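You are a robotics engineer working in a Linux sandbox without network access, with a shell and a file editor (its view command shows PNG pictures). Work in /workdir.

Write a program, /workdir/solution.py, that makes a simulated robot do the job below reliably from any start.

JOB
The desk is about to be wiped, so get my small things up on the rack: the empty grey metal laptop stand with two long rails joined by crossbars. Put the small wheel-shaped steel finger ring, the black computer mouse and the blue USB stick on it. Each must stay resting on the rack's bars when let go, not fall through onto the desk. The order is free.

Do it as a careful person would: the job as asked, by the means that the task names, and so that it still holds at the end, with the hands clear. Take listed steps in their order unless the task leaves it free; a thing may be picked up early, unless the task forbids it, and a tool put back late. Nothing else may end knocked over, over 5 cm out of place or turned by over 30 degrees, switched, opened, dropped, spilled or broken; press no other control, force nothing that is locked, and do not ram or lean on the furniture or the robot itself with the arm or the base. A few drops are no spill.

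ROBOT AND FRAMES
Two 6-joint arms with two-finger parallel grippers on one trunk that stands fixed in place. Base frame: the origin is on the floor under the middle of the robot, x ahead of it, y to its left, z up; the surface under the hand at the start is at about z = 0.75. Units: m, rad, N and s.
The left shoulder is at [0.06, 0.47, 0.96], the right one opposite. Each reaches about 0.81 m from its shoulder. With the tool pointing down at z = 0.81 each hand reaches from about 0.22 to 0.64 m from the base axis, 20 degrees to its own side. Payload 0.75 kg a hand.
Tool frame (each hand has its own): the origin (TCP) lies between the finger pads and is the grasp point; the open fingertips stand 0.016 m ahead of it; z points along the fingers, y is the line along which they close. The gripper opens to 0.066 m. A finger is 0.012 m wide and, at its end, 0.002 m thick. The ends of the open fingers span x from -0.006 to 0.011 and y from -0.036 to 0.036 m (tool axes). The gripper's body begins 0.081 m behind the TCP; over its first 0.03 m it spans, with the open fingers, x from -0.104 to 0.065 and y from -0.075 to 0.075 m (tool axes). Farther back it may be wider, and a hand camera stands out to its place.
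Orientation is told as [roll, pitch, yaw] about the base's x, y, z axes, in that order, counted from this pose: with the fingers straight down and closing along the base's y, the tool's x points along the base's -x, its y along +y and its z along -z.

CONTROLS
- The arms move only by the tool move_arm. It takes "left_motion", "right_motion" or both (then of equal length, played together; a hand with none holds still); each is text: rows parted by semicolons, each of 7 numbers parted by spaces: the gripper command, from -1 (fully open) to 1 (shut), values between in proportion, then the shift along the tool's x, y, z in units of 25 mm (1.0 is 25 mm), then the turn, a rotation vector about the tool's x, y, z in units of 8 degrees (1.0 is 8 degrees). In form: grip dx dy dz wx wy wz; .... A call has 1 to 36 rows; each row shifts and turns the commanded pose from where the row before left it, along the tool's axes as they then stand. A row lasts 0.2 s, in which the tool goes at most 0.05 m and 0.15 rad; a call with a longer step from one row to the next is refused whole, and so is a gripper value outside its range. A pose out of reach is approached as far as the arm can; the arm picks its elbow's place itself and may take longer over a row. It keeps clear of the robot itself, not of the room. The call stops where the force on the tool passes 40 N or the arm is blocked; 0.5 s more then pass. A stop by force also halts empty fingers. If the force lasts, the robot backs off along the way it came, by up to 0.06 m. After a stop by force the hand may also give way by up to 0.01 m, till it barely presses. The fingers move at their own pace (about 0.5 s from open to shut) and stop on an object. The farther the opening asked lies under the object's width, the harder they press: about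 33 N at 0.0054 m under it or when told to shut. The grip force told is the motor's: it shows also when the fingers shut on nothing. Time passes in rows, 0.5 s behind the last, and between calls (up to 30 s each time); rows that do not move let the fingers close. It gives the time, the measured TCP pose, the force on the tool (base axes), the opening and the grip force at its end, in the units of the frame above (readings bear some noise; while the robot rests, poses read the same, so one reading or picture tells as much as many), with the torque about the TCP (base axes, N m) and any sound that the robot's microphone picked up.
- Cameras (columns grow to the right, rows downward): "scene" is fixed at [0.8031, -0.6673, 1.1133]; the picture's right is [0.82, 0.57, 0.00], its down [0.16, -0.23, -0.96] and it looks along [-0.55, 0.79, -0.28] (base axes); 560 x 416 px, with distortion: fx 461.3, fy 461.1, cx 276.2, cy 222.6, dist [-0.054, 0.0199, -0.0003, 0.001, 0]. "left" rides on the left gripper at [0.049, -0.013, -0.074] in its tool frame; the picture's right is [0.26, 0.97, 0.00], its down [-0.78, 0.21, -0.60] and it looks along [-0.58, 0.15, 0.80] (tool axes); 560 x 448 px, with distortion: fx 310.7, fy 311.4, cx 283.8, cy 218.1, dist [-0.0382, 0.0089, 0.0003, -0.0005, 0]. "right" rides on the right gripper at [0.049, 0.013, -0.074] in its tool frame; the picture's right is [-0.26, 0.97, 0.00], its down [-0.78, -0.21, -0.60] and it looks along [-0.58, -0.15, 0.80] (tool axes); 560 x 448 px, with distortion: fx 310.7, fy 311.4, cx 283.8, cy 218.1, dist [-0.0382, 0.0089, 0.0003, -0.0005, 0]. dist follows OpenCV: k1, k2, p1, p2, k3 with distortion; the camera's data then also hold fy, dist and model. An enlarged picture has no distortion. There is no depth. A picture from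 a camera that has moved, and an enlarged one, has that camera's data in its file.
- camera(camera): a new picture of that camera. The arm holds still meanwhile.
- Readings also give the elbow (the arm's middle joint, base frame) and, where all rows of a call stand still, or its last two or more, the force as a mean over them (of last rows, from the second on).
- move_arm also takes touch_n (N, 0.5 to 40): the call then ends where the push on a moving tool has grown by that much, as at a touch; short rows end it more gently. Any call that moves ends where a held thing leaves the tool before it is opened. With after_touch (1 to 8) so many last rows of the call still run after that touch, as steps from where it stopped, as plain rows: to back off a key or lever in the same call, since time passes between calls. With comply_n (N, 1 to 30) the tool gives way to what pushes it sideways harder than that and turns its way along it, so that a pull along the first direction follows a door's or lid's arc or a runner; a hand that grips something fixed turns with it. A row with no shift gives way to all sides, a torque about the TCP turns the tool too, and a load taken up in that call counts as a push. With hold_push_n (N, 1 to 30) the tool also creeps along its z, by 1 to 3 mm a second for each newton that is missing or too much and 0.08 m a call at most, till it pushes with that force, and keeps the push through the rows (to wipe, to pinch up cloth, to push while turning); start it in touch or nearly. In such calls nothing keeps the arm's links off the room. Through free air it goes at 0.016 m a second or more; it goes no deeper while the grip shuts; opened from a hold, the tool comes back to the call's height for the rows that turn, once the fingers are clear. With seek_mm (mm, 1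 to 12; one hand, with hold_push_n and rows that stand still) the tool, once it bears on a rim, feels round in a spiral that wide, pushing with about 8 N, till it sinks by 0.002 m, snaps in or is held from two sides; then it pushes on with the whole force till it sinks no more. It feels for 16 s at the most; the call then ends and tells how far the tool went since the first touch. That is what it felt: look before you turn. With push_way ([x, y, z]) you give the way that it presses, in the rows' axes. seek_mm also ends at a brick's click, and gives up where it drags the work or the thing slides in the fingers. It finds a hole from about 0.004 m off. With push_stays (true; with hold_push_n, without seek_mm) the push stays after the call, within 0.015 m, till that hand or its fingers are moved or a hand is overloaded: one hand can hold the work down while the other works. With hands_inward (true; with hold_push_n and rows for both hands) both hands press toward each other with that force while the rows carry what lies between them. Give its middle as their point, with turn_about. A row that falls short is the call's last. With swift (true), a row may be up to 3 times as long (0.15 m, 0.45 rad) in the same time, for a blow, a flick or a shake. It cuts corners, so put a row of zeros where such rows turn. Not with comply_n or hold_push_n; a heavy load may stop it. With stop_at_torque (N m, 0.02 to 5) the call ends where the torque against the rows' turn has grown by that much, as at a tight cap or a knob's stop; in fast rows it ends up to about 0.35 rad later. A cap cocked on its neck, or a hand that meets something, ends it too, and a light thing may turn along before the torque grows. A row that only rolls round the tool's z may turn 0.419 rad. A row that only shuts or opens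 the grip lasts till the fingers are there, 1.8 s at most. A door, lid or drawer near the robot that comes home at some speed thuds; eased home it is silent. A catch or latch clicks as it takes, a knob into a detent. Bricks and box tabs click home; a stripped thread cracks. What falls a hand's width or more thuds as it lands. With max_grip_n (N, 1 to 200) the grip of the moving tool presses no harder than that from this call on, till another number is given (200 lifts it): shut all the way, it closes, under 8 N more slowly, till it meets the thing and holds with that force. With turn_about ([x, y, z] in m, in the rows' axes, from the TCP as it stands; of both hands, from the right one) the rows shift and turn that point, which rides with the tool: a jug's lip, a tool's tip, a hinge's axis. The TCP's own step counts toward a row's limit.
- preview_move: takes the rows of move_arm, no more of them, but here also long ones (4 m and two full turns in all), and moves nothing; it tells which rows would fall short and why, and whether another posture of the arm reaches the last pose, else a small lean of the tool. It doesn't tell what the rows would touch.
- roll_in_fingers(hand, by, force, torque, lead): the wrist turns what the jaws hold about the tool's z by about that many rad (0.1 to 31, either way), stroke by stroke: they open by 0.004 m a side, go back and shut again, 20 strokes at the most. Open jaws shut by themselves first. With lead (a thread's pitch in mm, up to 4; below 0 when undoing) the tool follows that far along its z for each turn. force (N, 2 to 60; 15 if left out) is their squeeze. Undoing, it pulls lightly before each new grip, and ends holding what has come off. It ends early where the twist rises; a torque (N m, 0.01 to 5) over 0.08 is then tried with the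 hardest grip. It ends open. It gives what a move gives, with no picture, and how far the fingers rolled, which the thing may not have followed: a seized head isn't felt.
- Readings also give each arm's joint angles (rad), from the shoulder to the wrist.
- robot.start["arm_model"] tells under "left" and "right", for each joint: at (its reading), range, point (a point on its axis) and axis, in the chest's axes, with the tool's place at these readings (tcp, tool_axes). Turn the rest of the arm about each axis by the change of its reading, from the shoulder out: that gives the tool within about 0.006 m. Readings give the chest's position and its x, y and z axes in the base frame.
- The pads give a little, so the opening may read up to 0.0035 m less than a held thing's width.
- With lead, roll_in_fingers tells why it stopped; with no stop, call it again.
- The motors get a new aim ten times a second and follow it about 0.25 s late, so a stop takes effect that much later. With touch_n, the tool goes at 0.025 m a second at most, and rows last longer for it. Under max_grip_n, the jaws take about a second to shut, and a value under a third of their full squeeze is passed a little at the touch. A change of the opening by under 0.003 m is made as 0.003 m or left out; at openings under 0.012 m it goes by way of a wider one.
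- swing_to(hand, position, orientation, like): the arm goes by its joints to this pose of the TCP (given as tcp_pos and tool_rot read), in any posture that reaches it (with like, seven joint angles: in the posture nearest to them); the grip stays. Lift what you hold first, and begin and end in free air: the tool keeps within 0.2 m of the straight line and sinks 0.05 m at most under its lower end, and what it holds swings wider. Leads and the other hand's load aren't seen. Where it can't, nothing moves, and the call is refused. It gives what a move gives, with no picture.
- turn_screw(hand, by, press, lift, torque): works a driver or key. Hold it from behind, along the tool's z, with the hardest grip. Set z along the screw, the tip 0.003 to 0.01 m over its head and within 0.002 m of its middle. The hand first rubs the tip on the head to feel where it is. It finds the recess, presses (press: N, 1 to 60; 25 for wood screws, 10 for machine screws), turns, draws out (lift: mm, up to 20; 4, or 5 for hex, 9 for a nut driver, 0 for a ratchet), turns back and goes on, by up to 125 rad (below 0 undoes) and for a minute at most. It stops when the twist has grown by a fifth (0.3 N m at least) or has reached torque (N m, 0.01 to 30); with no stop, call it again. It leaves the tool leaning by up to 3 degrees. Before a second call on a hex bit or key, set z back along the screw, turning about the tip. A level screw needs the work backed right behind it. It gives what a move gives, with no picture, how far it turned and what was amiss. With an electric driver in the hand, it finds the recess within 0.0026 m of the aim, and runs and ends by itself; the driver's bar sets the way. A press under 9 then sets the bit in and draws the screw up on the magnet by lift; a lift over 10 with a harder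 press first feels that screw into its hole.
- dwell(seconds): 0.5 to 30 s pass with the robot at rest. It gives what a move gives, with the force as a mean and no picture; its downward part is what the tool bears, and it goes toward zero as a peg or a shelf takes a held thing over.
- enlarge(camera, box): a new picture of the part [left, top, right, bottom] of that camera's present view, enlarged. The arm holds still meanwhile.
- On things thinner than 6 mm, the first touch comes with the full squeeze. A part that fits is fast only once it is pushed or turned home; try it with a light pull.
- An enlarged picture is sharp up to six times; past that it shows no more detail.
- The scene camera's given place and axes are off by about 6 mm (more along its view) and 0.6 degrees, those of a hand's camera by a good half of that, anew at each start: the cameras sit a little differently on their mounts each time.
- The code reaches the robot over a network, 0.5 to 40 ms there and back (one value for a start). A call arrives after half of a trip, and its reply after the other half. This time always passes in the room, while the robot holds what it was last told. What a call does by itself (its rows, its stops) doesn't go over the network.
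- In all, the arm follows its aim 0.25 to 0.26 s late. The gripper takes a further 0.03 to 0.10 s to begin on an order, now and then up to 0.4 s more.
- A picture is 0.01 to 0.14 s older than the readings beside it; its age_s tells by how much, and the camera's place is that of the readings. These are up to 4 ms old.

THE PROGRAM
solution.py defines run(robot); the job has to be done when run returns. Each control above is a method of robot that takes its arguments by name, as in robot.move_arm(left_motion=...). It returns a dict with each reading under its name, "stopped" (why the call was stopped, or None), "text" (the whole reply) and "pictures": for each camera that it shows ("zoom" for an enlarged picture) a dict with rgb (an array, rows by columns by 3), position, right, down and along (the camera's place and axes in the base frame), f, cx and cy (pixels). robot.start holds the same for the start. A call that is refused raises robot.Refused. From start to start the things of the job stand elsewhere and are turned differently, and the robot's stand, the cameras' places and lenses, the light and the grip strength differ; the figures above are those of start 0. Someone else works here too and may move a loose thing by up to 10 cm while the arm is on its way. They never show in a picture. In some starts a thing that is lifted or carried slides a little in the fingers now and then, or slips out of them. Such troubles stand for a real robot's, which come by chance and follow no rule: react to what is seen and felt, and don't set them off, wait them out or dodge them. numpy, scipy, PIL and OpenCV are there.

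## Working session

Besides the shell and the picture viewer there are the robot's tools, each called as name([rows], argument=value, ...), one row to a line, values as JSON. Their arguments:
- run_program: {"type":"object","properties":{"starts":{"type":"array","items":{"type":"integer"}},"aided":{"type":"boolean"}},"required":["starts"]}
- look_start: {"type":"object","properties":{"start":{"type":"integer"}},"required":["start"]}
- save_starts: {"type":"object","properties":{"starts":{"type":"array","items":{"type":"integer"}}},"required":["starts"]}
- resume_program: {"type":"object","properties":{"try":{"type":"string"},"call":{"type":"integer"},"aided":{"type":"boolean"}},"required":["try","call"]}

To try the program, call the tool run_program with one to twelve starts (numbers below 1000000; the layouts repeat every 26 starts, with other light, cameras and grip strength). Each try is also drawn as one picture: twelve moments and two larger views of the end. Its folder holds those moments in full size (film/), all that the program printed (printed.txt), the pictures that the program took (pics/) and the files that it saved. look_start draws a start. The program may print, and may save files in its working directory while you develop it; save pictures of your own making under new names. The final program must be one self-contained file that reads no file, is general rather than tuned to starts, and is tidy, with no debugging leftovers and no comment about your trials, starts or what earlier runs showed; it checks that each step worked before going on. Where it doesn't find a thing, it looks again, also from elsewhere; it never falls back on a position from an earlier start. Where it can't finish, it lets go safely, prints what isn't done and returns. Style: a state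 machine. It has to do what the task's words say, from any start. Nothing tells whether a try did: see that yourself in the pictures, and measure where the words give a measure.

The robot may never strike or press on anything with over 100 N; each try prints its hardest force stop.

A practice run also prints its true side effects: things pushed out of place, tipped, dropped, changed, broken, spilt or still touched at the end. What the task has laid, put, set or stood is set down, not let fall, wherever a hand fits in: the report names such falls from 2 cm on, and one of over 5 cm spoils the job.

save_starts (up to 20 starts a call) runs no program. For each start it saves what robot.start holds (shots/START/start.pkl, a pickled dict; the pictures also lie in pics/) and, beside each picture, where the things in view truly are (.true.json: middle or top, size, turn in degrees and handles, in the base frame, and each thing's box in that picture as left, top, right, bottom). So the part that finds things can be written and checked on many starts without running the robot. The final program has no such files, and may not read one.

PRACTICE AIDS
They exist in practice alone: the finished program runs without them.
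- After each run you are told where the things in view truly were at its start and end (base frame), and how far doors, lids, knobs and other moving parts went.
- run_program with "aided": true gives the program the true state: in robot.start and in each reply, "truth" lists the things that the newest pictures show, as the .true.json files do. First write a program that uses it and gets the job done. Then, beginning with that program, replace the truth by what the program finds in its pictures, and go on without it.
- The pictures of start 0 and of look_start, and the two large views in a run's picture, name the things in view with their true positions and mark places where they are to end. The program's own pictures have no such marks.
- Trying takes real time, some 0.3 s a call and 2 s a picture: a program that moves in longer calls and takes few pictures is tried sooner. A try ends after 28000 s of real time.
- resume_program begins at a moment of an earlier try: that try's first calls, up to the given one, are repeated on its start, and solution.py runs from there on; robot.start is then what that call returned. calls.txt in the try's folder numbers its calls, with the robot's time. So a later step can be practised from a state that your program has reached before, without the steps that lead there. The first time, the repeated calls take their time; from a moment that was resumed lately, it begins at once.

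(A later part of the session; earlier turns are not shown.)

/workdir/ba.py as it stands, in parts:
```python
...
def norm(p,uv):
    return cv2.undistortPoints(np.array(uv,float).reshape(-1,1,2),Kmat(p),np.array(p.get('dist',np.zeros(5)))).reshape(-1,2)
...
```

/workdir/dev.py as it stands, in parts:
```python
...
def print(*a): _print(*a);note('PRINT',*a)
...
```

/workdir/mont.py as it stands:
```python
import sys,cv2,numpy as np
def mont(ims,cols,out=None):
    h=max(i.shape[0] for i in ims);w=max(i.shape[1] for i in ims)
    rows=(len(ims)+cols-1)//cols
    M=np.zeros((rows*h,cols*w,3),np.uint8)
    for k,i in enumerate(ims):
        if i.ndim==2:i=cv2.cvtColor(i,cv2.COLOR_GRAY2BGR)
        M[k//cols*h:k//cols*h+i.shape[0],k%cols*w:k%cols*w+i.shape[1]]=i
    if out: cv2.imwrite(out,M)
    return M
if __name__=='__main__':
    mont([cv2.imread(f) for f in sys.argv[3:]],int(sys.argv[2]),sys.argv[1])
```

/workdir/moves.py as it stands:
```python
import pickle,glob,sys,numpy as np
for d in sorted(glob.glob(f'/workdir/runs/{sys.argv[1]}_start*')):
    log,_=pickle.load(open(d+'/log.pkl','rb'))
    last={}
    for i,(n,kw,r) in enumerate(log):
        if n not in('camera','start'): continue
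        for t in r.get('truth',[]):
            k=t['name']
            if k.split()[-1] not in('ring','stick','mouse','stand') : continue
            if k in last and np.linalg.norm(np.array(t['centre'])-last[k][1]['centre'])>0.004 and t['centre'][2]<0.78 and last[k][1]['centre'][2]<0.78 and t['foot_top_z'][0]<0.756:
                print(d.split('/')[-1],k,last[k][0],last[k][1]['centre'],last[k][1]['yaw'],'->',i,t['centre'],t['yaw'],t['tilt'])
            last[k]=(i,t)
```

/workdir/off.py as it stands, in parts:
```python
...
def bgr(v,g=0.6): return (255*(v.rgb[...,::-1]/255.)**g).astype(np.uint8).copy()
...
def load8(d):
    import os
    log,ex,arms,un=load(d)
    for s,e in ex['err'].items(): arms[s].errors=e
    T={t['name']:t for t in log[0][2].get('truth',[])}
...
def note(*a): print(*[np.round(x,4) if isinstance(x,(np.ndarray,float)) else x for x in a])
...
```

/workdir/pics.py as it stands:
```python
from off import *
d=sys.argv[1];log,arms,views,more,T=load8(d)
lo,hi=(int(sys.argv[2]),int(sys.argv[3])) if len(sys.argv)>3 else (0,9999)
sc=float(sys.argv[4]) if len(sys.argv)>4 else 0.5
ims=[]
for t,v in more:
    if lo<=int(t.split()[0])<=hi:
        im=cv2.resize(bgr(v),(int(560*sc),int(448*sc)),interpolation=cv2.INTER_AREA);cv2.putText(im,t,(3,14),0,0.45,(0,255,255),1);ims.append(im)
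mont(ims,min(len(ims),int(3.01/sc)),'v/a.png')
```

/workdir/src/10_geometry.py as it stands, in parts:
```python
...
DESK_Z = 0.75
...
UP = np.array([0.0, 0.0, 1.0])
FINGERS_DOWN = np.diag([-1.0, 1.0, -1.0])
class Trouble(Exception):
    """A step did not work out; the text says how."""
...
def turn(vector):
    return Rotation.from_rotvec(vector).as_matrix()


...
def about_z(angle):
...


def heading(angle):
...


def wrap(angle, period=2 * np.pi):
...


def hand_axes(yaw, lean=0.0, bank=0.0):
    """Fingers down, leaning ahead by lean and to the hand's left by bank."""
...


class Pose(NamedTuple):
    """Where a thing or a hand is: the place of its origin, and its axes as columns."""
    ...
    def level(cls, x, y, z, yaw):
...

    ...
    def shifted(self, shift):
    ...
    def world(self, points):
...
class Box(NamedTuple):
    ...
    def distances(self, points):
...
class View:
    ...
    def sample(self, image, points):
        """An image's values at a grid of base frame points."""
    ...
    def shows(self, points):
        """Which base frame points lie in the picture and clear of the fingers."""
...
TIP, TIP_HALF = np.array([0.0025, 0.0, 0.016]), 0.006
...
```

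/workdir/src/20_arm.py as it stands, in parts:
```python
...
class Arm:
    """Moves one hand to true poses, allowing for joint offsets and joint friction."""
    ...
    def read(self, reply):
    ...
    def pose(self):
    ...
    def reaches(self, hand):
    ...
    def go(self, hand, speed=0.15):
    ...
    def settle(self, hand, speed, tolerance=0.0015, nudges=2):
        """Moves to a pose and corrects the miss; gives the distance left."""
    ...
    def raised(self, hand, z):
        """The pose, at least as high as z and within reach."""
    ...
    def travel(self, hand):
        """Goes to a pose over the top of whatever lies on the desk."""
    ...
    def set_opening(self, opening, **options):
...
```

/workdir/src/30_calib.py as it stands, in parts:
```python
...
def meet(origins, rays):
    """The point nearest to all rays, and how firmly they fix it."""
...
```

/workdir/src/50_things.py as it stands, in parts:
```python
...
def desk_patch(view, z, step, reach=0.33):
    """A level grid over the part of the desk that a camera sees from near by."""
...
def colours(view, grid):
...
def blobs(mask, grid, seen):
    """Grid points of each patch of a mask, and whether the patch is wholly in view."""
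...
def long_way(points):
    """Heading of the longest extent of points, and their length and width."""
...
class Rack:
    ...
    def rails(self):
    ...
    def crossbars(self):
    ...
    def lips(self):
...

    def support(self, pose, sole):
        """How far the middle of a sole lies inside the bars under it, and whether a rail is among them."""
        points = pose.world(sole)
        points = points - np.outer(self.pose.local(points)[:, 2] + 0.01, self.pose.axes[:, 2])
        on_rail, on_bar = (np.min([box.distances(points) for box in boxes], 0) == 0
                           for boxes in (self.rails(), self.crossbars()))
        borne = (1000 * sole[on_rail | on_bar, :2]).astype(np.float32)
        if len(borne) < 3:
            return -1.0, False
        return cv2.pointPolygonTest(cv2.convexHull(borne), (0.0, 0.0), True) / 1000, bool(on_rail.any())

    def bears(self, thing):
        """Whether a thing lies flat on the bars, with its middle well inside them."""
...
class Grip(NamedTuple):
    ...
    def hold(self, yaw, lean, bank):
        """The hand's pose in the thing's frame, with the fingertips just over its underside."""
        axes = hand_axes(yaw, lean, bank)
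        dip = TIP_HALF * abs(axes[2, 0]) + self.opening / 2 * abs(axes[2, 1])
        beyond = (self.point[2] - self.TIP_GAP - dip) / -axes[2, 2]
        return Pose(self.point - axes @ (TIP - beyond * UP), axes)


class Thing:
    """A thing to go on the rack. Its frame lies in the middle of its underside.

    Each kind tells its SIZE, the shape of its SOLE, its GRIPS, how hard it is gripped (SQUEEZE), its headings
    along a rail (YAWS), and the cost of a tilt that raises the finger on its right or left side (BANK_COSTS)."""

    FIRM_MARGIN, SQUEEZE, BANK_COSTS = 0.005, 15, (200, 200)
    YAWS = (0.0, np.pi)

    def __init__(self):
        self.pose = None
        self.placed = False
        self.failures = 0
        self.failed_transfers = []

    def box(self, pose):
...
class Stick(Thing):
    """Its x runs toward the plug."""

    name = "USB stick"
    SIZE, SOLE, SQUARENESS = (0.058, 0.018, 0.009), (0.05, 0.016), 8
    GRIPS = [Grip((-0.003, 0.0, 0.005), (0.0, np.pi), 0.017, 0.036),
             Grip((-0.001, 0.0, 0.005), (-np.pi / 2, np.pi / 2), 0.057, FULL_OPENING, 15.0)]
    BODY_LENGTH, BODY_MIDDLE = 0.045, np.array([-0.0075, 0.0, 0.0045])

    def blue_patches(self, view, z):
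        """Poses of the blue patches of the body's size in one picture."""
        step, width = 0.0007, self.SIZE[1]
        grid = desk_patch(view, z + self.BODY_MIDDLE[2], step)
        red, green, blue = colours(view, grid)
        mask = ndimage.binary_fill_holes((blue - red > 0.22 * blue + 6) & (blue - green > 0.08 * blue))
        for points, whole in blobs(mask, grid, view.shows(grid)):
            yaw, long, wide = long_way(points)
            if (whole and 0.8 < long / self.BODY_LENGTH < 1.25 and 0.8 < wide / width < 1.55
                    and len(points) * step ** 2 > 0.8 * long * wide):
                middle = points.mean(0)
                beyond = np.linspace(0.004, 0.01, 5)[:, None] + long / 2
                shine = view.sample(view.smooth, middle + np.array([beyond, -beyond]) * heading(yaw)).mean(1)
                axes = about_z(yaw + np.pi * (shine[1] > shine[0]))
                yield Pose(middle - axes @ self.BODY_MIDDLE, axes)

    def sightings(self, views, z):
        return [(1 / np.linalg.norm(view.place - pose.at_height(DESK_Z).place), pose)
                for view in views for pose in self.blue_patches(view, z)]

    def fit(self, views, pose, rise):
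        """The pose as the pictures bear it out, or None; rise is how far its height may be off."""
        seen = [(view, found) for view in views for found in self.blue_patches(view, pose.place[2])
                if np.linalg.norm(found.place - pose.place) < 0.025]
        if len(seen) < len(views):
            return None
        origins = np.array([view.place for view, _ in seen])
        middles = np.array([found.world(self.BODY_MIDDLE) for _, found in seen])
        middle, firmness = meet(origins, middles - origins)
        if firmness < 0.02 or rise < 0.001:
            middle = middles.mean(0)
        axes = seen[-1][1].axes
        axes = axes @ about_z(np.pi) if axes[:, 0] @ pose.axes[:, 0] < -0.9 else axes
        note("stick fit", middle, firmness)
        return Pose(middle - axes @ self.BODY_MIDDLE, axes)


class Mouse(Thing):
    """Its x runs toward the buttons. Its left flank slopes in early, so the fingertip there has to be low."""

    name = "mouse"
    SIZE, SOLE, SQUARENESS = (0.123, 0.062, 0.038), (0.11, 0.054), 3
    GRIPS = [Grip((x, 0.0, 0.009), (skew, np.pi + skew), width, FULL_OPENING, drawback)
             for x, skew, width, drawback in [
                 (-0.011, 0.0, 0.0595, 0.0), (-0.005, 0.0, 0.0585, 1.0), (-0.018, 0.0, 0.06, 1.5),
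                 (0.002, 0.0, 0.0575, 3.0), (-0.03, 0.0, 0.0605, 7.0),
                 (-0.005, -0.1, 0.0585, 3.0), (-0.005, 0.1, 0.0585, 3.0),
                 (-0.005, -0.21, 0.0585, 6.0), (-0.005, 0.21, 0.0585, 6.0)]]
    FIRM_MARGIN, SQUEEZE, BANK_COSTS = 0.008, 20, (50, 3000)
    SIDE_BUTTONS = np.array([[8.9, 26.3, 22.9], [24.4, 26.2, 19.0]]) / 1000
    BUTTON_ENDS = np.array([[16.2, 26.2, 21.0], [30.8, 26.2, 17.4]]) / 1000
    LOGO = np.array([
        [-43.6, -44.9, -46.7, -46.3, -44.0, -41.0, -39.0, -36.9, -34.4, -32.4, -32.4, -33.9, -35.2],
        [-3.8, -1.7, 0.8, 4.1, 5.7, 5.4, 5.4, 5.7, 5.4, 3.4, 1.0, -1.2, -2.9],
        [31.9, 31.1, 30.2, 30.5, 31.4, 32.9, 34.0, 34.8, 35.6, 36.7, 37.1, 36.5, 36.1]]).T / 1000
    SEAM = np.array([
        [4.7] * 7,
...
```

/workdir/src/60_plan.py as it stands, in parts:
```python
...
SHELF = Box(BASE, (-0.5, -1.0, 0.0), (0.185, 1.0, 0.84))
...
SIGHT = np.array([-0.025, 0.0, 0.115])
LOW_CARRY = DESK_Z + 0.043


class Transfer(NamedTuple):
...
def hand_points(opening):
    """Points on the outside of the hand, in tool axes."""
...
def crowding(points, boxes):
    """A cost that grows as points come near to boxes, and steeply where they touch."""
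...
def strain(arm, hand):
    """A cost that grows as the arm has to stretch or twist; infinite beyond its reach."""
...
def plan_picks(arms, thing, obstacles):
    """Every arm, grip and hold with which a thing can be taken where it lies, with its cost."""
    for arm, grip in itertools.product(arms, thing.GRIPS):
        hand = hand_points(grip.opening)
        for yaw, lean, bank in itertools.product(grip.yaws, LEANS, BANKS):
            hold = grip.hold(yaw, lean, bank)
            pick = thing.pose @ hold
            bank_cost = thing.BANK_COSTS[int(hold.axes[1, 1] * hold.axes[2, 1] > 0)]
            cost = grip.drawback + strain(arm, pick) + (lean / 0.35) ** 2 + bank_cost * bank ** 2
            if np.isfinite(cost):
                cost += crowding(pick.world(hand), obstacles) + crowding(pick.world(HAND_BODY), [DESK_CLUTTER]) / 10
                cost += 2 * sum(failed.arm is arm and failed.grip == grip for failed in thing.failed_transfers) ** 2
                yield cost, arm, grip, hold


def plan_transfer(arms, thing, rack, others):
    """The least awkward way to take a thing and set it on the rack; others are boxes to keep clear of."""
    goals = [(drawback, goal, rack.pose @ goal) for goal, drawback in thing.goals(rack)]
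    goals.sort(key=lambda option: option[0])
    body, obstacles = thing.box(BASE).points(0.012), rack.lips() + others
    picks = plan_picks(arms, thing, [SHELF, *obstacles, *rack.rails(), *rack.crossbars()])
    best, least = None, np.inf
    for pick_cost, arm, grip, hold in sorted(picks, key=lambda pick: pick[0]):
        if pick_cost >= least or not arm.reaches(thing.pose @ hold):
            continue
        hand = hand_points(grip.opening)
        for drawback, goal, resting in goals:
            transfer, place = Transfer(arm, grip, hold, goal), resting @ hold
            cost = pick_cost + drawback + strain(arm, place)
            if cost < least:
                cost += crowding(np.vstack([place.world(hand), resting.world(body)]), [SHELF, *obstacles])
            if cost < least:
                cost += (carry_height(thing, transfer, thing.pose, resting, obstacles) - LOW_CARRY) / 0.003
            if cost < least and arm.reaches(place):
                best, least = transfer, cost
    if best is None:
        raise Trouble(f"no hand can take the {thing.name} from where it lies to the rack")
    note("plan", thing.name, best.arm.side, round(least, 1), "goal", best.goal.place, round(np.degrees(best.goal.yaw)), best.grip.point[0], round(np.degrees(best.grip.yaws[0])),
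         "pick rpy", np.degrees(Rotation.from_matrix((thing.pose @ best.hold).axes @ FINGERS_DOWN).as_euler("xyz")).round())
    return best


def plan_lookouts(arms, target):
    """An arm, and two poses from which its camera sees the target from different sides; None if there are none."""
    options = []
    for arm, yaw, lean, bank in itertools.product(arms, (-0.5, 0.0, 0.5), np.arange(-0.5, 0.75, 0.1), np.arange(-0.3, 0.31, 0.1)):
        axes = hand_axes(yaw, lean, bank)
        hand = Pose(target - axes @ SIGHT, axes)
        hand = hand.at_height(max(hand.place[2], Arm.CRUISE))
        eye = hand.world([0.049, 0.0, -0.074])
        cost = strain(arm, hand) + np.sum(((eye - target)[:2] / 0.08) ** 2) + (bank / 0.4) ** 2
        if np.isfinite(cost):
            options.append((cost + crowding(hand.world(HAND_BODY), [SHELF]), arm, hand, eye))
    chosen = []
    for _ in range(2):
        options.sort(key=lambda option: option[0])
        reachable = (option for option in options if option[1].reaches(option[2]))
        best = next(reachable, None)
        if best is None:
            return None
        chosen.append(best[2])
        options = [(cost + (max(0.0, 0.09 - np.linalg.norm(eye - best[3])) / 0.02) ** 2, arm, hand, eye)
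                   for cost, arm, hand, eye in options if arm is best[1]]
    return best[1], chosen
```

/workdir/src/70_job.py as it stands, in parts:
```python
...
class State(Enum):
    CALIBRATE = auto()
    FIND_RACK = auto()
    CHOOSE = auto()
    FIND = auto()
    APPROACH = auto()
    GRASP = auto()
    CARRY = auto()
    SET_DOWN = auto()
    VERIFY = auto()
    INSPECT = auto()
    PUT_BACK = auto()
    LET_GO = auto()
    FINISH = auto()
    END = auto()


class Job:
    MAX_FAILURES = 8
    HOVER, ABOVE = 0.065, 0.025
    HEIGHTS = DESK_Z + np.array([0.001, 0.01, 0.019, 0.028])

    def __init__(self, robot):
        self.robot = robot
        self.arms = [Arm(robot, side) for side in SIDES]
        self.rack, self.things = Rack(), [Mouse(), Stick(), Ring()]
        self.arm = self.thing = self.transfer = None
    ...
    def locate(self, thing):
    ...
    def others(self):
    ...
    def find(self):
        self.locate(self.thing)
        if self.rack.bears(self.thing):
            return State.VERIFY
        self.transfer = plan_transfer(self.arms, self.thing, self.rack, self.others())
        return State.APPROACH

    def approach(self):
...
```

run_program(starts=[104,118])

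```text
start 104: the program ran to its end; ended at 276 s after 216 calls; force stops 0; side effects: none; picture: runs/021_start104/film.png
truly, at the start (base frame, m): steel finger ring middle [0.27, 0.282, 0.754], turned -94.0 degrees; laptop stand middle [0.364, 0.031, 0.766], turned -108.0 degrees; computer mouse middle [0.631, 0.199, 0.772], turned -73.0 degrees; usb stick middle [0.343, -0.22, 0.754], turned -154.0 degrees; grey felt coaster middle [0.48, -0.17, 0.752], turned -90.0 degrees; earbud case lid middle [0.548, 0.076, 0.774], turned to -0.0 degrees (shut 0.0, open 105.0); earbud case middle [0.548, 0.076, 0.761], turned -85.0 degrees; forward-arrow key middle [0.56, 0.303, 0.778], slid to -0.0 (shut 0.0, open 0.004); down-arrow key middle [0.56, 0.325, 0.778], slid to -0.0 (shut 0.0, open 0.004); back-arrow key middle [0.56, 0.344, 0.778], slid to -0.0 (shut 0.0, open 0.004); page-down key middle [0.579, 0.303, 0.78], slid to -0.0 (shut 0.0, open 0.004); second control key middle [0.56, 0.363, 0.778], slid to -0.0 (shut 0.0, open 0.004); up-arrow key middle [0.579, 0.325, 0.78], slid to -0.0 (shut 0.0, open 0.004); pink eraser middle [0.643, 0.031, 0.759], turned -80.0 degrees; function key middle [0.56, 0.382, 0.778], slid to -0.0 (shut 0.0, open 0.004); second shift key middle [0.579, 0.352, 0.78], slid to -0.0 (shut 0.0, open 0.004)
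truly, at the end (base frame, m): steel finger ring middle [0.347, 0.11, 0.772], turned -141.0 degrees; laptop stand middle [0.364, 0.031, 0.766], turned -108.0 degrees; computer mouse middle [0.398, 0.019, 0.787], turned -107.0 degrees; usb stick middle [0.3, -0.022, 0.769], turned 161.0 degrees; wooden wrist rest middle [0.493, 0.45, 0.762], turned -90.0 degrees; function key middle [0.56, 0.382, 0.778], slid to -0.0 (shut 0.0, open 0.004); second control key middle [0.56, 0.363, 0.778], slid to -0.0 (shut 0.0, open 0.004); second alt key middle [0.56, 0.402, 0.778], slid to -0.0 (shut 0.0, open 0.004); back-arrow key middle [0.56, 0.344, 0.778], slid to -0.0 (shut 0.0, open 0.004); down-arrow key middle [0.56, 0.325, 0.778], slid to -0.0 (shut 0.0, open 0.004); forward-arrow key middle [0.56, 0.303, 0.778], slid to -0.0 (shut 0.0, open 0.004); space bar middle [0.56, 0.471, 0.778], slid to -0.0 (shut 0.0, open 0.004); slash key middle [0.579, 0.378, 0.78], slid to -0.0 (shut 0.0, open 0.004); full-stop key middle [0.579, 0.397, 0.78], slid to -0.0 (shut 0.0, open 0.004); second shift key middle [0.579, 0.352, 0.78], slid to -0.0 (shut 0.0, open 0.004); comma key middle [0.579, 0.416, 0.78], slid to -0.0 (shut 0.0, open 0.004)
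truly, parts that move: earbud case lid turns from 0 (shut) to 105 (open) degrees: -0 at the start, -0 to -0 on the way, -0 at the end; forward-arrow key slides from 0 (shut) to 4 (open) mm: -0 at the start, -0 to -0 on the way, -0 at the end; down-arrow key slides from 0 (shut) to 4 (open) mm: -0 at the start, -0 to -0 on the way, -0 at the end; back-arrow key slides from 0 (shut) to 4 (open) mm: -0 at the start, -0 to -0 on the way, -0 at the end; page-down key slides from 0 (shut) to 4 (open) mm: -0 at the start, -0 to -0 on the way, -0 at the end; second control key slides from 0 (shut) to 4 (open) mm: -0 at the start, -0 to -0 on the way, -0 at the end; up-arrow key slides from 0 (shut) to 4 (open) mm: -0 at the start, -0 to -0 on the way, -0 at the end; function key slides from 0 (shut) to 4 (open) mm: -0 at the start, -0 to -0 on the way, -0 at the end
The mouse is on the rack.
The USB stick is on the rack.
The ring is on the rack.

start 118: the program ran to its end; ended at 280 s after 214 calls; force stops 0; side effects: none; picture: runs/021_start118/film.png
truly, at the start (base frame, m): steel finger ring middle [0.29, 0.161, 0.754], turned 121.0 degrees; laptop stand middle [0.381, -0.07, 0.766], turned -90.0 degrees; computer mouse middle [0.631, 0.099, 0.772], turned -73.0 degrees; usb stick middle [0.344, -0.209, 0.754], turned -70.0 degrees; forward-arrow key middle [0.56, 0.203, 0.778], slid to -0.0 (shut 0.0, open 0.004); down-arrow key middle [0.56, 0.225, 0.778], slid to -0.0 (shut 0.0, open 0.004); grey felt coaster middle [0.48, -0.27, 0.752], turned -90.0 degrees; earbud case lid middle [0.548, -0.024, 0.774], turned to -0.0 degrees (shut 0.0, open 105.0); back-arrow key middle [0.56, 0.244, 0.778], slid to -0.0 (shut 0.0, open 0.004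); page-down key middle [0.579, 0.203, 0.78], slid to -0.0 (shut 0.0, open 0.004); second control key middle [0.56, 0.263, 0.778], slid to -0.0 (shut 0.0, open 0.004); up-arrow key middle [0.579, 0.225, 0.78], slid to -0.0 (shut 0.0, open 0.004); earbud case middle [0.548, -0.024, 0.761], turned -85.0 degrees; function key middle [0.56, 0.282, 0.778], slid to -0.0 (shut 0.0, open 0.004); second shift key middle [0.579, 0.251, 0.78], slid to -0.0 (shut 0.0, open 0.004); page-up key middle [0.598, 0.203, 0.781], slid to -0.0 (shut 0.0, open 0.004)
truly, at the end (base frame, m): steel finger ring middle [0.319, 0.004, 0.768], turned 120.0 degrees; laptop stand middle [0.381, -0.07, 0.766], turned -90.0 degrees; computer mouse middle [0.416, -0.071, 0.787], turned -91.0 degrees; usb stick middle [0.337, -0.141, 0.77], turned 0.0 degrees; wooden wrist rest middle [0.494, 0.35, 0.762], turned -90.0 degrees; grey felt coaster middle [0.48, -0.27, 0.752], turned -90.0 degrees; space bar middle [0.56, 0.37, 0.778], slid to -0.0 (shut 0.0, open 0.004); alt key middle [0.56, 0.442, 0.778], slid to -0.0 (shut 0.0, open 0.004); second alt key middle [0.56, 0.301, 0.778], slid to -0.0 (shut 0.0, open 0.004); menu key middle [0.56, 0.466, 0.778], slid to -0.0 (shut 0.0, open 0.004); function key middle [0.56, 0.282, 0.778], slid to -0.0 (shut 0.0, open 0.004); v key middle [0.579, 0.392, 0.78], slid to -0.0 (shut 0.0, open 0.004); c key middle [0.579, 0.411, 0.78], slid to -0.0 (shut 0.0, open 0.004); control key middle [0.56, 0.49, 0.778], slid to -0.0 (shut 0.0, open 0.004); x key middle [0.579, 0.43, 0.78], slid to -0.0 (shut 0.0, open 0.004); second control key middle [0.56, 0.263, 0.778], slid to -0.0 (shut 0.0, open 0.004)
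truly, parts that move: forward-arrow key slides from 0 (shut) to 4 (open) mm: -0 at the start, -0 to -0 on the way, -0 at the end; down-arrow key slides from 0 (shut) to 4 (open) mm: -0 at the start, -0 to -0 on the way, -0 at the end; earbud case lid turns from 0 (shut) to 105 (open) degrees: -0 at the start, -0 to -0 on the way, -0 at the end; back-arrow key slides from 0 (shut) to 4 (open) mm: -0 at the start, -0 to -0 on the way, -0 at the end; page-down key slides from 0 (shut) to 4 (open) mm: -0 at the start, -0 to -0 on the way, -0 at the end; second control key slides from 0 (shut) to 4 (open) mm: -0 at the start, -0 to -0 on the way, -0 at the end; up-arrow key slides from 0 (shut) to 4 (open) mm: -0 at the start, -0 to -0 on the way, -0 at the end; function key slides from 0 (shut) to 4 (open) mm: -0 at the start, -0 to -0 on the way, -0 at the end
The mouse is on the rack.
The USB stick is on the rack.
The ring is on the rack.
```

```bash
cd /workdir; grep -v "settle\|rack follow\|height\|above\|down \[" runs/020_start26/notes.txt | sed -n '/DROP USB/,$p' | cut -c1-150 | grep -v -- "-- " | head -60; python moves.py 020 | cut -c1-130 | grep start26
```

```text
[162] PRINT DROP USB stick 0.86 0.0008
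[163] PRINT CARRY: the USB stick slipped out of the fingers
[165] guess [ 0.3022 -0.0467  0.755 ] 168.1391
[174] guess [ 0.3108 -0.0584  0.751 ] 160.639
[183] stick fit [ 0.318  -0.0606  0.7556] 0.078
[183] on rack [ -18.8128 -102.6834  -12.5795] [178.6913   3.24  ] -1.0
[183] plan USB stick right 20.1 goal [-0.03   -0.0724  0.    ] 180 -0.001 -90 pick rpy [  6. -25.  68.]
[189] stick fit [ 0.3167 -0.0619  0.7556] 0.0
[194] stick fit [ 0.3171 -0.0616  0.7556] 0.0
[200] closed 0.044 13.8 [-0.7573 -1.2515 -1.4132]
[202] PRINT GRASP: the fingers did not close on the USB stick
[204] guess [ 0.31   -0.0592  0.7511] 161.311
[213] stick fit [ 0.3114 -0.0567  0.7557] 0.0791
[213] on rack [ -26.2817 -101.0668  -12.1932] [179.6418   3.24  ] -1.0
[213] plan USB stick right 22.8 goal [-0.03   -0.0724  0.    ] 180 -0.001 -90 pick rpy [  6. -30.  69.]
[219] stick fit [ 0.3101 -0.0582  0.7557] 0.0
[225] stick fit [ 0.3105 -0.058   0.7557] 0.0
[232] closed 0.0 3.5 [-0.4839 -0.7937 -1.0121]
[234] PRINT GRASP: the fingers did not close on the USB stick
[236] guess [ 0.3033 -0.0557  0.7512] 162.4375
[245] guess [ 0.2993 -0.0632  0.76  ] 162.5701
[254] guess [ 0.2822 -0.0393  0.751 ] 160.1421
[263] stick fit [ 0.2896 -0.0416  0.7546] 0.0836
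[263] on rack [-51.7174 -93.2463 -12.0402] [177.9842   3.24  ] -0.008
[263] plan USB stick right 47.3 goal [-0.045  -0.0724  0.    ] 180 -0.001 -90 pick rpy [ 12. -29.  64.]
[269] stick fit [ 0.2879 -0.0382  0.7546] 0.0
[275] stick fit [ 0.2884 -0.0387  0.7546] 0.0
[280] closed 0.0 1.2 [ 2.8181 -0.3623  0.7941]
[282] PRINT GRASP: the fingers did not close on the USB stick
[284] guess [0.2628 0.2831 0.75  ] 0.0
[294] ring fit [0.2628 0.2837 0.7493] 0.6084 0.9323 192
[294] on rack [-170.0976  207.6174  -11.9538] [17.9713  3.841 ] -1.0
[294] plan ring left 0.1 goal [-0.06    0.0724  0.    ] 30 0.0 0 pick rpy [-0.  6. -0.]
[300] ring fit [0.2628 0.2832 0.7493] 0.6088 1.0 96
[305] ring fit [0.2645 0.2836 0.7491] 0.6088 0.1146 96
[305] PRINT APPROACH: the ring is not where it was
[307] guess [0.2628 0.2832 0.7493] -0.0006
[316] ring fit [0.2633 0.2825 0.7554] 0.6024 0.0365 192
[316] guess [0.3216 0.2498 0.751 ] 0.0
[325] ring fit [0.3223 0.251  0.7495] 0.685 0.8281 192
[325] on rack [-103.5299  194.8818  -15.0343] [17.9723  3.9243] -1.0
[325] plan ring left 0.0 goal [-0.045   0.0724  0.    ] 0 0.0 0 pick rpy [0. 1. 0.]
[330] ring fit [0.3221 0.2507 0.7495] 0.6855 1.0 96
[336] ring fit [0.3224 0.2509 0.7495] 0.686 1.0 96
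[341] closed 0.0212 14.0 [-0.9835  2.2972 -0.7136]
[348] PRINT DROP ring 0.57 0.0
[349] PRINT CARRY: the ring slipped out of the fingers
[351] guess [0.3333 0.1732 0.755 ] -9.883
[360] ring fit [0.3312 0.1765 0.7496] 0.7133 0.9635 192
[360] on rack [-72.0393 126.7939 -15.4506] [8.0657 3.9074] -1.0
[360] plan ring left 2.3 goal [-0.06    0.0724  0.    ] 0 0.0 0 pick rpy [-0.  6. 20.]
[366] ring fit [0.331  0.1766 0.7496] 0.7136 1.0 96
[371] ring fit [0.331  0.1763 0.7495] 0.7141 1.0 96
[376] closed 0.0208 13.8 [-0.8714  1.6432 -0.797 ]
[384] carried 0.0208 14.0
[384] rack check [0. 0. 0.] 0.0 16
[384] PRINT CARRY: the rack is not where it was
[457] rack fit [0.3572 0.0416 0.7668] [  1.3205  -2.7428 -22.2663] 0.7319 2119
[457] guess [0.3319 0.1755 0.7513] -10.0962
[467] ring fit [0.3315 0.1766 0.7498] 1.2045 0.8594 192
020_start26 usb stick 157 [0.343, -0.221, 0.755] -154.0 -> 169 [0.314, -0.06, 0.754] 160.0 0
020_start26 usb stick 193 [0.314, -0.06, 0.754] 160.0 -> 202 [0.308, -0.056, 0.755] 160.0 0
020_start26 usb stick 224 [0.308, -0.056, 0.754] 161.0 -> 234 [0.285, -0.038, 0.754] 155.0 0
020_start26 laptop stand 274 [0.365, 0.031, 0.766] -108.0 -> 282 [0.362, 0.04, 0.766] -113.0 1
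020_start26 usb stick 274 [0.285, -0.038, 0.754] 155.0 -> 282 [0.267, -0.022, 0.754] 138.0 0
020_start26 usb stick 282 [0.267, -0.022, 0.754] 138.0 -> 289 [0.273, -0.025, 0.754] 141.0 0
020_start26 steel finger ring 299 [0.27, 0.282, 0.754] -94.0 -> 304 [0.329, 0.248, 0.754] -86.0 0
020_start26 steel finger ring 335 [0.329, 0.248, 0.754] -86.0 -> 343 [0.329, 0.252, 0.754] -85.0 0
020_start26 steel finger ring 343 [0.329, 0.252, 0.754] -85.0 -> 355 [0.337, 0.174, 0.754] -96.0 0
020_start26 laptop stand 532 [0.362, 0.039, 0.766] -113.0 -> 541 [0.359, 0.051, 0.766] -119.0 1
020_start26 usb stick 532 [0.273, -0.025, 0.754] 141.0 -> 541 [0.258, -0.002, 0.754] 131.0 0
020_start26 usb stick 541 [0.258, -0.002, 0.754] 131.0 -> 548 [0.266, -0.012, 0.754] 134.0 0
```

```bash
cd /workdir; python pics.py 020_start26 150 215 0.43
```

```text
(no output)
```

View /workdir/v/a.png

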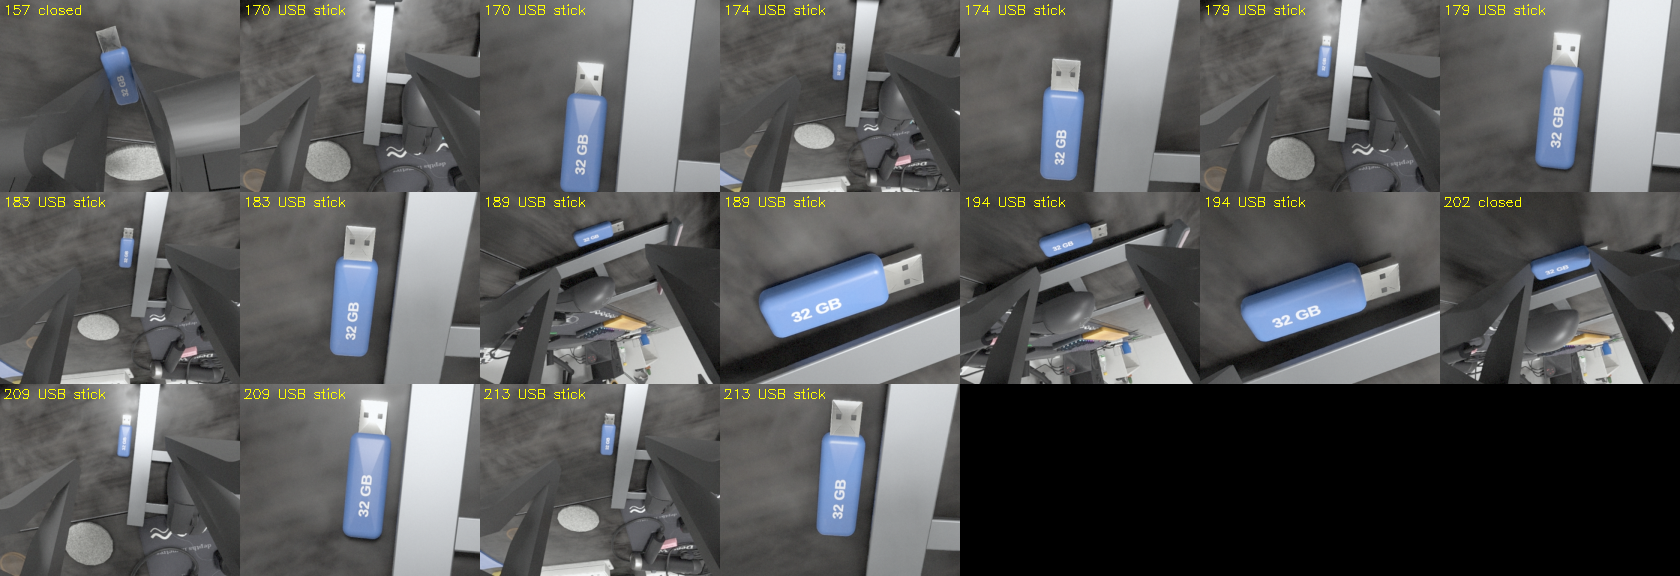

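```bash
cd /workdir; python moves.py 020 | cut -c1-130 | grep "start27\|start32"; grep -v "settle\|rack follow\|height\|above\|down \[" runs/020_start27/notes.txt | sed -n '/DROP ring/,/ring was not/p' | cut -c1-150 | grep -v -- "-- " | head -36; grep -n "DROP" runs/020_start{27,32}/notes.txt
```

```text
020_start27 computer mouse 93 [0.68, 0.25, 0.772] -73.0 -> 105 [0.595, 0.183, 0.772] -84.0 0
020_start27 usb stick 183 [0.387, -0.113, 0.754] 113.0 -> 195 [0.346, -0.039, 0.759] 149.0 90
020_start27 steel finger ring 356 [0.372, 0.214, 0.754] -173.0 -> 368 [0.369, 0.167, 0.754] 178.0 0
020_start27 steel finger ring 393 [0.37, 0.167, 0.754] -179.0 -> 400 [0.366, 0.16, 0.754] 148.0 0
020_start27 steel finger ring 424 [0.366, 0.16, 0.754] 148.0 -> 433 [0.363, 0.15, 0.754] 179.0 0
020_start32 computer mouse 92 [0.617, 0.232, 0.772] 89.0 -> 104 [0.529, 0.145, 0.772] 90.0 0
020_start32 usb stick 176 [0.333, -0.218, 0.754] 9.0 -> 188 [0.322, -0.104, 0.759] 36.0 90
020_start32 steel finger ring 350 [0.348, 0.239, 0.754] -121.0 -> 362 [0.333, 0.161, 0.754] -120.0 0
[361] PRINT DROP ring 0.59 0.0
[362] PRINT CARRY: the ring slipped out of the fingers
[364] guess [0.372  0.1665 0.755 ] -8.3601
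[373] ring fit [0.3705 0.1677 0.7497] 0.8692 1.0 192
[373] on rack [-67.7992 104.4904 -15.6522] [6.1425 3.5585] -1.0
[373] plan ring left 13.1 goal [-0.045   0.0724  0.    ] 90 0.0 0 pick rpy [ -7. -30. -95.]
[379] ring fit [0.3707 0.1673 0.7497] 0.8688 1.0 96
[385] ring fit [0.3709 0.1674 0.7497] 0.8684 1.0 96
[391] closed 0.02 12.3 [ 0.3081 -0.2753 -0.1765]
[394] PRINT CARRY: the left arm stopped: stopped in row 3 (left hand): the held thing left the tool; the commanded pose is now the measured one
[396] guess [0.3678 0.1696 0.755 ] -8.3039
[405] ring fit [0.3679 0.1682 0.7486] 0.0544 0.125 192
[405] guess [0.3665 0.1603 0.751 ] 0.0
[414] ring fit [0.3668 0.1603 0.7495] 0.8636 1.0 192
[414] on rack [-69.5684  96.3861 -15.6617] [14.5182  3.5666] -1.0
[414] plan ring left 55.8 goal [-0.045   0.0724  0.    ] -30 0.0 0 pick rpy [-11.  30.  55.]
[420] ring fit [0.3664 0.1601 0.7495] 0.8635 1.0 96
[425] ring fit [0.3664 0.1602 0.7495] 0.8635 1.0 96
[431] closed 0.0 2.2 [-0.3617 -2.3789  0.3205]
[433] PRINT GRASP: the fingers did not close on the ring
[435] guess [0.3664 0.1602 0.7495] -0.0016
[444] ring fit [0.3665 0.1581 0.7506] 0.8842 0.25 192
[531] guess [0.5188 0.0989 0.778 ] 0.0
[541] ring fit [0.52   0.0992 0.7758] 0.0671 0.2031 192
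[541] PRINT FIND: the ring was not found
runs/020_start27/notes.txt:25:[98] PRINT DROP mouse 0.35 0.0
runs/020_start27/notes.txt:82:[188] PRINT DROP USB stick 0.72 0.0
runs/020_start27/notes.txt:114:[361] PRINT DROP ring 0.59 0.0
runs/020_start32/notes.txt:25:[97] PRINT DROP mouse 0.44 0.0
runs/020_start32/notes.txt:80:[181] PRINT DROP USB stick 0.9 0.0
runs/020_start32/notes.txt:112:[355] PRINT DROP ring 0.6 0.0
```

```bash
cd /workdir; python - <<'EOF'
from off import *
ims=[]
for d,idx in (('020_start27',[105,195,199,373,385,393,414,444]),('020_start32',[188,192])):
    log,arms,views,more,T=load8(d)
    for i in idx:
        vs=[(t,v) for t,v in more if abs(int(t.split()[0])-i)<=1]
        for t,v in (vs[:1] if i in(105,393) else vs[-1:]):
            im=cv2.resize(bgr(v),(336,269),interpolation=cv2.INTER_AREA);cv2.putText(im,t,(3,14),0,0.45,(0,255,255),1);ims.append(im)
mont(ims,5,'v/a.png')
log,arms,views,more,T=load8('020_start27')
last=None
for i,(n,kw,r) in enumerate(log):
    for t in r.get('truth',[]):
        if t['name']=='earbud case' and t['centre']!=last: last=t['centre'];print(i,t['centre'],t['yaw'],t['size'])
EOF
```

```text
0 [0.598, 0.126, 0.761] -85.0 [0.048, 0.04, 0.017]
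123 [0.599, 0.125, 0.761] -85.0 [0.048, 0.04, 0.017]
125 [0.601, 0.122, 0.761] -86.0 [0.048, 0.04, 0.017]
126 [0.602, 0.121, 0.761] -86.0 [0.048, 0.04, 0.017]
127 [0.602, 0.119, 0.761] -85.0 [0.048, 0.04, 0.017]
135 [0.587, 0.074, 0.761] -54.0 [0.048, 0.04, 0.017]
```

View /workdir/v/a.png

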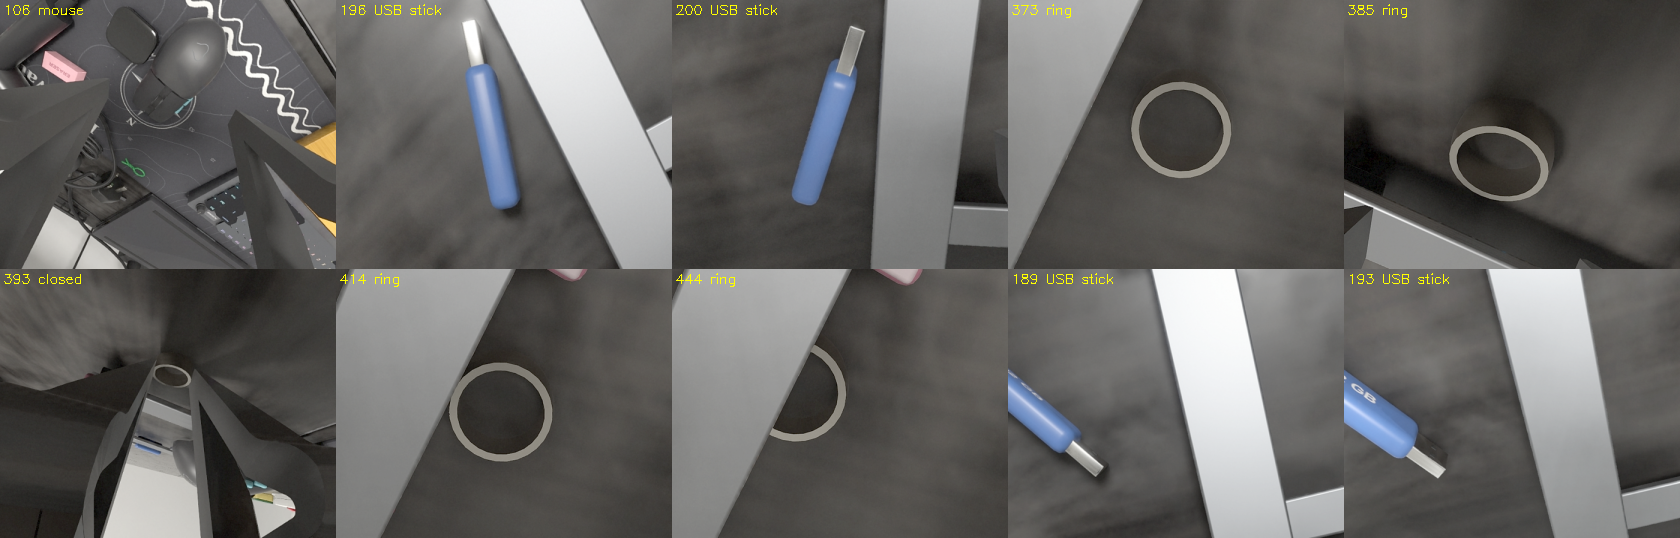

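```bash
cd /workdir; grep -h "plan USB\|plan ring" runs/01[4569]_start*/notes.txt | sed 's/ goal.*//' | awk '{print $NF}' | sort -n | tail -8 | tr '\n' ' '
python - <<'EOF'
p='src/50_things.py';s=open(p).read()
s=s.replace("""        return Pose(self.point - axes @ (TIP - beyond * UP), axes)
""","""        return Pose(self.point - axes @ (TIP - beyond * UP), axes)

    def rises(self, hold):
        \"\"\"How much higher than need be the fingertips meet the thing's right and left side.\"\"\"
        tips = hold.world(TIP + np.outer([-0.5, 0.5], [0, self.width, 0]))
        return tips[np.argsort(tips[:, 1]), 2] - self.TIP_GAP
""")
s=s.replace("""    along a rail (YAWS), and the cost of a tilt that raises the finger on its right or left side (BANK_COSTS).\"\"\"

    FIRM_MARGIN, SQUEEZE, BANK_COSTS = 0.005, 15, (200, 200)
""","""    along a rail (YAWS), how high up its sides a grip still holds (RISES) and whether it may be dragged.\"\"\"

    FIRM_MARGIN, SQUEEZE, RISES, DRAGGABLE = 0.005, 15, (0.0024, 0.0024), True
""")
s=s.replace("FIRM_MARGIN, SQUEEZE, BANK_COSTS = 0.008, 20, (50, 3000)","FIRM_MARGIN, SQUEEZE, RISES, DRAGGABLE = 0.008, 20, (0.0115, 0.0045), False")
s=s.replace("""    def support(self, pose, sole):""","""    def parts(self):
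        return self.rails() + self.crossbars() + self.lips()

    def support(self, pose, sole):""")
a=s.index("    def blue_patches(self");b=s.index("class Mouse(Thing)")
s=s[:a]+'''    def blue_patches(self, view, z):
        """The middle at height z, the axes and the width of each blue patch of the body's size in one picture."""
        step = 0.0007
        grid = desk_patch(view, z, step)
        red, green, blue = colours(view, grid)
        mask = ndimage.binary_fill_holes((blue - red > 0.22 * blue + 6) & (blue - green > 0.08 * blue))
        for points, whole in blobs(mask, grid, view.shows(grid)):
            yaw, length, width = long_way(points)
            if (whole and 0.8 < length / self.BODY_LENGTH < 1.3 and 0.007 < width < 0.028
                    and len(points) * step ** 2 > 0.8 * length * width):
                middle = points.mean(0)
                beyond = np.linspace(0.004, 0.01, 5)[:, None] + length / 2
                shine = view.sample(view.smooth, middle + np.array([beyond, -beyond]) * heading(yaw)).mean(1)
                yield middle, about_z(yaw + np.pi * (shine[1] > shine[0])), width

    def sightings(self, views, z):
        return [(min(1.0, width / self.SIZE[1]) ** 2 / np.linalg.norm(view.place - middle + (z - DESK_Z) * UP),
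                 Pose(middle - axes @ self.BODY_MIDDLE, axes))
                for view in views for middle, axes, width in self.blue_patches(view, z + self.BODY_MIDDLE[2])]

    def fit(self, views, pose, rise):
        """The pose, flat or on edge, as the pictures bear it out, or None; rise is how far its height may be off."""
        expected = pose.world(self.BODY_MIDDLE)
        seen = [(view.place, *patch) for view in views for patch in self.blue_patches(view, expected[2])
                if np.linalg.norm(patch[0] - expected) < 0.025]
        if len(seen) < len(views):
            return None
        origins, middles, axes, widths = (np.array(column) for column in zip(*seen))
        middle, firmness = meet(origins, middles - origins)
        if firmness < 0.02 or rise < 0.001:
            middle = middles.mean(0)
        axes = axes[-1] @ about_z(np.pi * (axes[-1][:, 0] @ pose.axes[:, 0] < -0.9))
        sights = np.abs((origins - middle) @ axes)
        widths = widths * sights[:, 2] / (origins - middles)[:, 2]
        flat, on_edge = (np.abs(across + high * sights[:, 1] / sights[:, 2] - widths).mean()
                         for across, high in self.SECTIONS)
        note("stick fit", middle, firmness, widths * 1000, sights[:, 1] / sights[:, 2], flat * 1000, on_edge * 1000)
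        if on_edge < flat - 0.002:
            axes = axes @ turn([np.pi / 2, 0, 0])
        return Pose(middle - axes @ self.BODY_MIDDLE, axes)


'''+s[b:]
s=s.replace("""    BODY_LENGTH, BODY_MIDDLE = 0.045, np.array([-0.0075, 0.0, 0.0045])
""","""    BODY_LENGTH, BODY_MIDDLE = 0.045, np.array([-0.0075, 0.0, 0.0045])
    SECTIONS = ((0.018, 0.005), (0.009, 0.013))
""")
open(p,'w').write(s)

p='src/60_plan.py';s=open(p).read()
s=s.replace("""            bank_cost = thing.BANK_COSTS[int(hold.axes[1, 1] * hold.axes[2, 1] > 0)]
            cost = grip.drawback + strain(arm, pick) + (lean / 0.35) ** 2 + bank_cost * bank ** 2
""","""            cost = grip.drawback + strain(arm, pick) + (lean / 0.35) ** 2 + (bank / 0.2) ** 2
""")
s=s.replace("""            if np.isfinite(cost):
                cost += crowding(pick.world(hand), obstacles)""","""            if np.isfinite(cost):
                cost += np.sum((grip.rises(hold) / thing.RISES) ** 4)
                cost += crowding(pick.world(hand), obstacles)""")
s=s.replace("""    \"\"\"The least awkward way to take a thing and set it on the rack; others are boxes to keep clear of.\"\"\"""","""    \"\"\"The least awkward way, if any, to set a thing on the rack, and its cost; others are boxes to keep clear of.\"\"\"""")
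s=s.replace("picks = plan_picks(arms, thing, [SHELF, *obstacles, *rack.rails(), *rack.crossbars()])","picks = plan_picks(arms, thing, [SHELF, *rack.parts(), *others])")
a=s.index("    if best is None:\n        raise Trouble(f\"no hand");b=s.index("def plan_lookouts")
s=s[:a]+'''    note("plan", thing.name, *([] if best is None else [best.arm.side, round(least, 1), "goal", best.goal.place, round(np.degrees(best.goal.yaw)), best.grip.point[0], round(np.degrees(best.grip.yaws[0])),
         "pick rpy", np.degrees(Rotation.from_matrix((thing.pose @ best.hold).axes @ FINGERS_DOWN).as_euler("xyz")).round()]))
    return best, least


def plan_drag(arm, thing, obstacles):
    """Where the shut fingertips bear on a thing, and the shift that draws it into the open and lays it flat."""
    body, fingers = thing.box(thing.pose).points(0.006), hand_points(0.0)
    top = np.r_[body[:, :2].mean(0), body[:, 2].max() - DRAG_DEPTH]
    best, least = None, np.inf
    for angle, quarter, lean, ahead in itertools.product(
            np.arange(24) * np.pi / 12, (0, 1), (-0.25, 0.0, 0.25), (0.0, 0.005)):
        way, axes = heading(angle), hand_axes(wrap(angle + quarter * np.pi / 2, np.pi), lean)
        start, shift = Pose(top + ahead * way - axes @ TIP, axes), DRAG_LENGTH * way
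        room = min(box.distances(body + shift).min() for box in obstacles)
        cost = strain(arm, start) + 3 * strain(arm, start.shifted(shift)) + (max(0.0, 0.04 - room) / 0.008) ** 2
        cost += (ahead / 0.003) ** 2 + (lean / 0.2) ** 2 + 50 * (thing.pose.tilt * way @ thing.pose.axes[:, 0]) ** 2
        if cost < least:
            swept = np.vstack([start.world(fingers) + share * shift for share in np.linspace(0, 1, 5)])
            cost += crowding(swept, obstacles) / 10
        if cost < least and arm.reaches(start) and arm.reaches(start.shifted(shift)):
            best, least = (start, shift), cost
    if best is None:
        raise Trouble(f"the {thing.name} is out of reach")
    note("drag", best[0].place, best[1], least)
    return best


'''+s[b:]
s=s.replace("LOW_CARRY = DESK_Z + 0.043\n","LOW_CARRY = DESK_Z + 0.043\nDRAG_DEPTH, DRAG_LENGTH = 0.0035, 0.04\n")
open(p,'w').write(s)

p='src/70_job.py';s=open(p).read()
s=s.replace("    APPROACH = auto()\n","    DRAG = auto()\n    APPROACH = auto()\n")
s=s.replace("""        self.locate(self.thing)
        if self.rack.bears(self.thing):
            return State.VERIFY
        self.transfer = plan_transfer(self.arms, self.thing, self.rack, self.others())
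        return State.APPROACH
""","""        thing = self.thing
        self.locate(thing)
        if self.rack.bears(thing):
            return State.VERIFY
        self.transfer, cost = plan_transfer(self.arms, thing, self.rack, self.others())
        if thing.DRAGGABLE and (thing.pose.tilt > 1 or cost > 8 + 2 * thing.failures):
            return State.DRAG
        if self.transfer is None:
            raise Trouble(f"no hand can take the {thing.name} from where it lies to the rack")
        return State.APPROACH

    def drag(self):
        \"\"\"Draws a thing that is hemmed in, or stands on edge, to where the fingers can take it.\"\"\"
        thing, arm = self.thing, self.arm
        start, shift = plan_drag(arm, thing, [SHELF, *self.rack.parts(), *self.others()])
        arm.set_opening(0.0, max_grip_n=thing.SQUEEZE)
        arm.travel(start.shifted(0.04 * UP))
        arm.settle(start.shifted(0.012 * UP), 0.04)
        arm.go(start, 0.02)
        note("   pressed", (arm.pose.place - start.place) * 1000)
        arm.go(start.shifted(shift), 0.03)
        note("   dragged", (arm.pose.place - start.place - shift) * 1000)
        arm.go(arm.raised(arm.pose, Arm.CRUISE), 0.06)
        thing.pose, self.recent = thing.pose.shifted(shift), []
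        thing.failures += 1
        return State.CHOOSE
""")
s=s.replace("MAX_FAILURES = 8","MAX_FAILURES = 10")
open(p,'w').write(s)
EOF
cat > t.py <<'EOF'
from off import *
import off,os,re
got=[]
def _n(*a): got[:]=a
off.note=_n
st=Stick();rows=[]
for d in sorted(sum([glob.glob(f'/workdir/runs/{a}_start*') for a in ('016','019','020')],[])):
    log,arms,views,more,T=load8(os.path.basename(d))
    zs=[(int(t.split()[0]),v) for t,v in more if t.endswith('USB stick')][1::2]
    for k,(i,v) in enumerate(zs):
        tr=[t for t in log[i][2].get('truth',[]) if t['name']=='usb stick']
        if not tr: continue
        t=tr[0];pose=Pose.level(t['centre'][0]-0.006,t['centre'][1],t['centre'][2]-0.0045,np.radians(t['yaw']))
        pair=k and i-zs[k-1][0]==4
        got[:]=[]
        p=st.fit([zs[k-1][1],v] if pair else [v],pose,0.004 if pair else 1e-4)
        if p is not None: rows.append((t['tilt']>45,pair,got[5],got[6],got[3][-1],got[4][-1]))
r=np.array(rows,float)
for e in (0,1):
  for pr in (0,1):
    k=(r[:,0]==e)&(r[:,1]==pr)
    if k.any(): print('edge',e,'pair',pr,k.sum(),'flat-edge',np.percentile(r[k,2]-r[k,3],[0,5,50,95,100]).round(1))
  k=r[:,0]==e;print(np.polyfit(r[k,5],r[k,4],1),r[k,5].max())
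EOF
python t.py
```

```text
1.1 1.1 1.2 1.2 1.2 1.2 2.8 50.2 edge 0 pair 0 99 flat-edge [-9.  -8.9 -8.1 -2.2 -0.9]
edge 0 pair 1 56 flat-edge [-8.7 -8.3 -7.2 -6.5 -2.5]
[ 6.7407 17.604 ] 1.0143976742574154
edge 1 pair 0 17 flat-edge [7.9 8.1 8.2 8.4 8.4]
edge 1 pair 1 17 flat-edge [7.5 7.6 7.8 8.4 8.4]
[10.8478  9.2408] 0.3111192798969811
```

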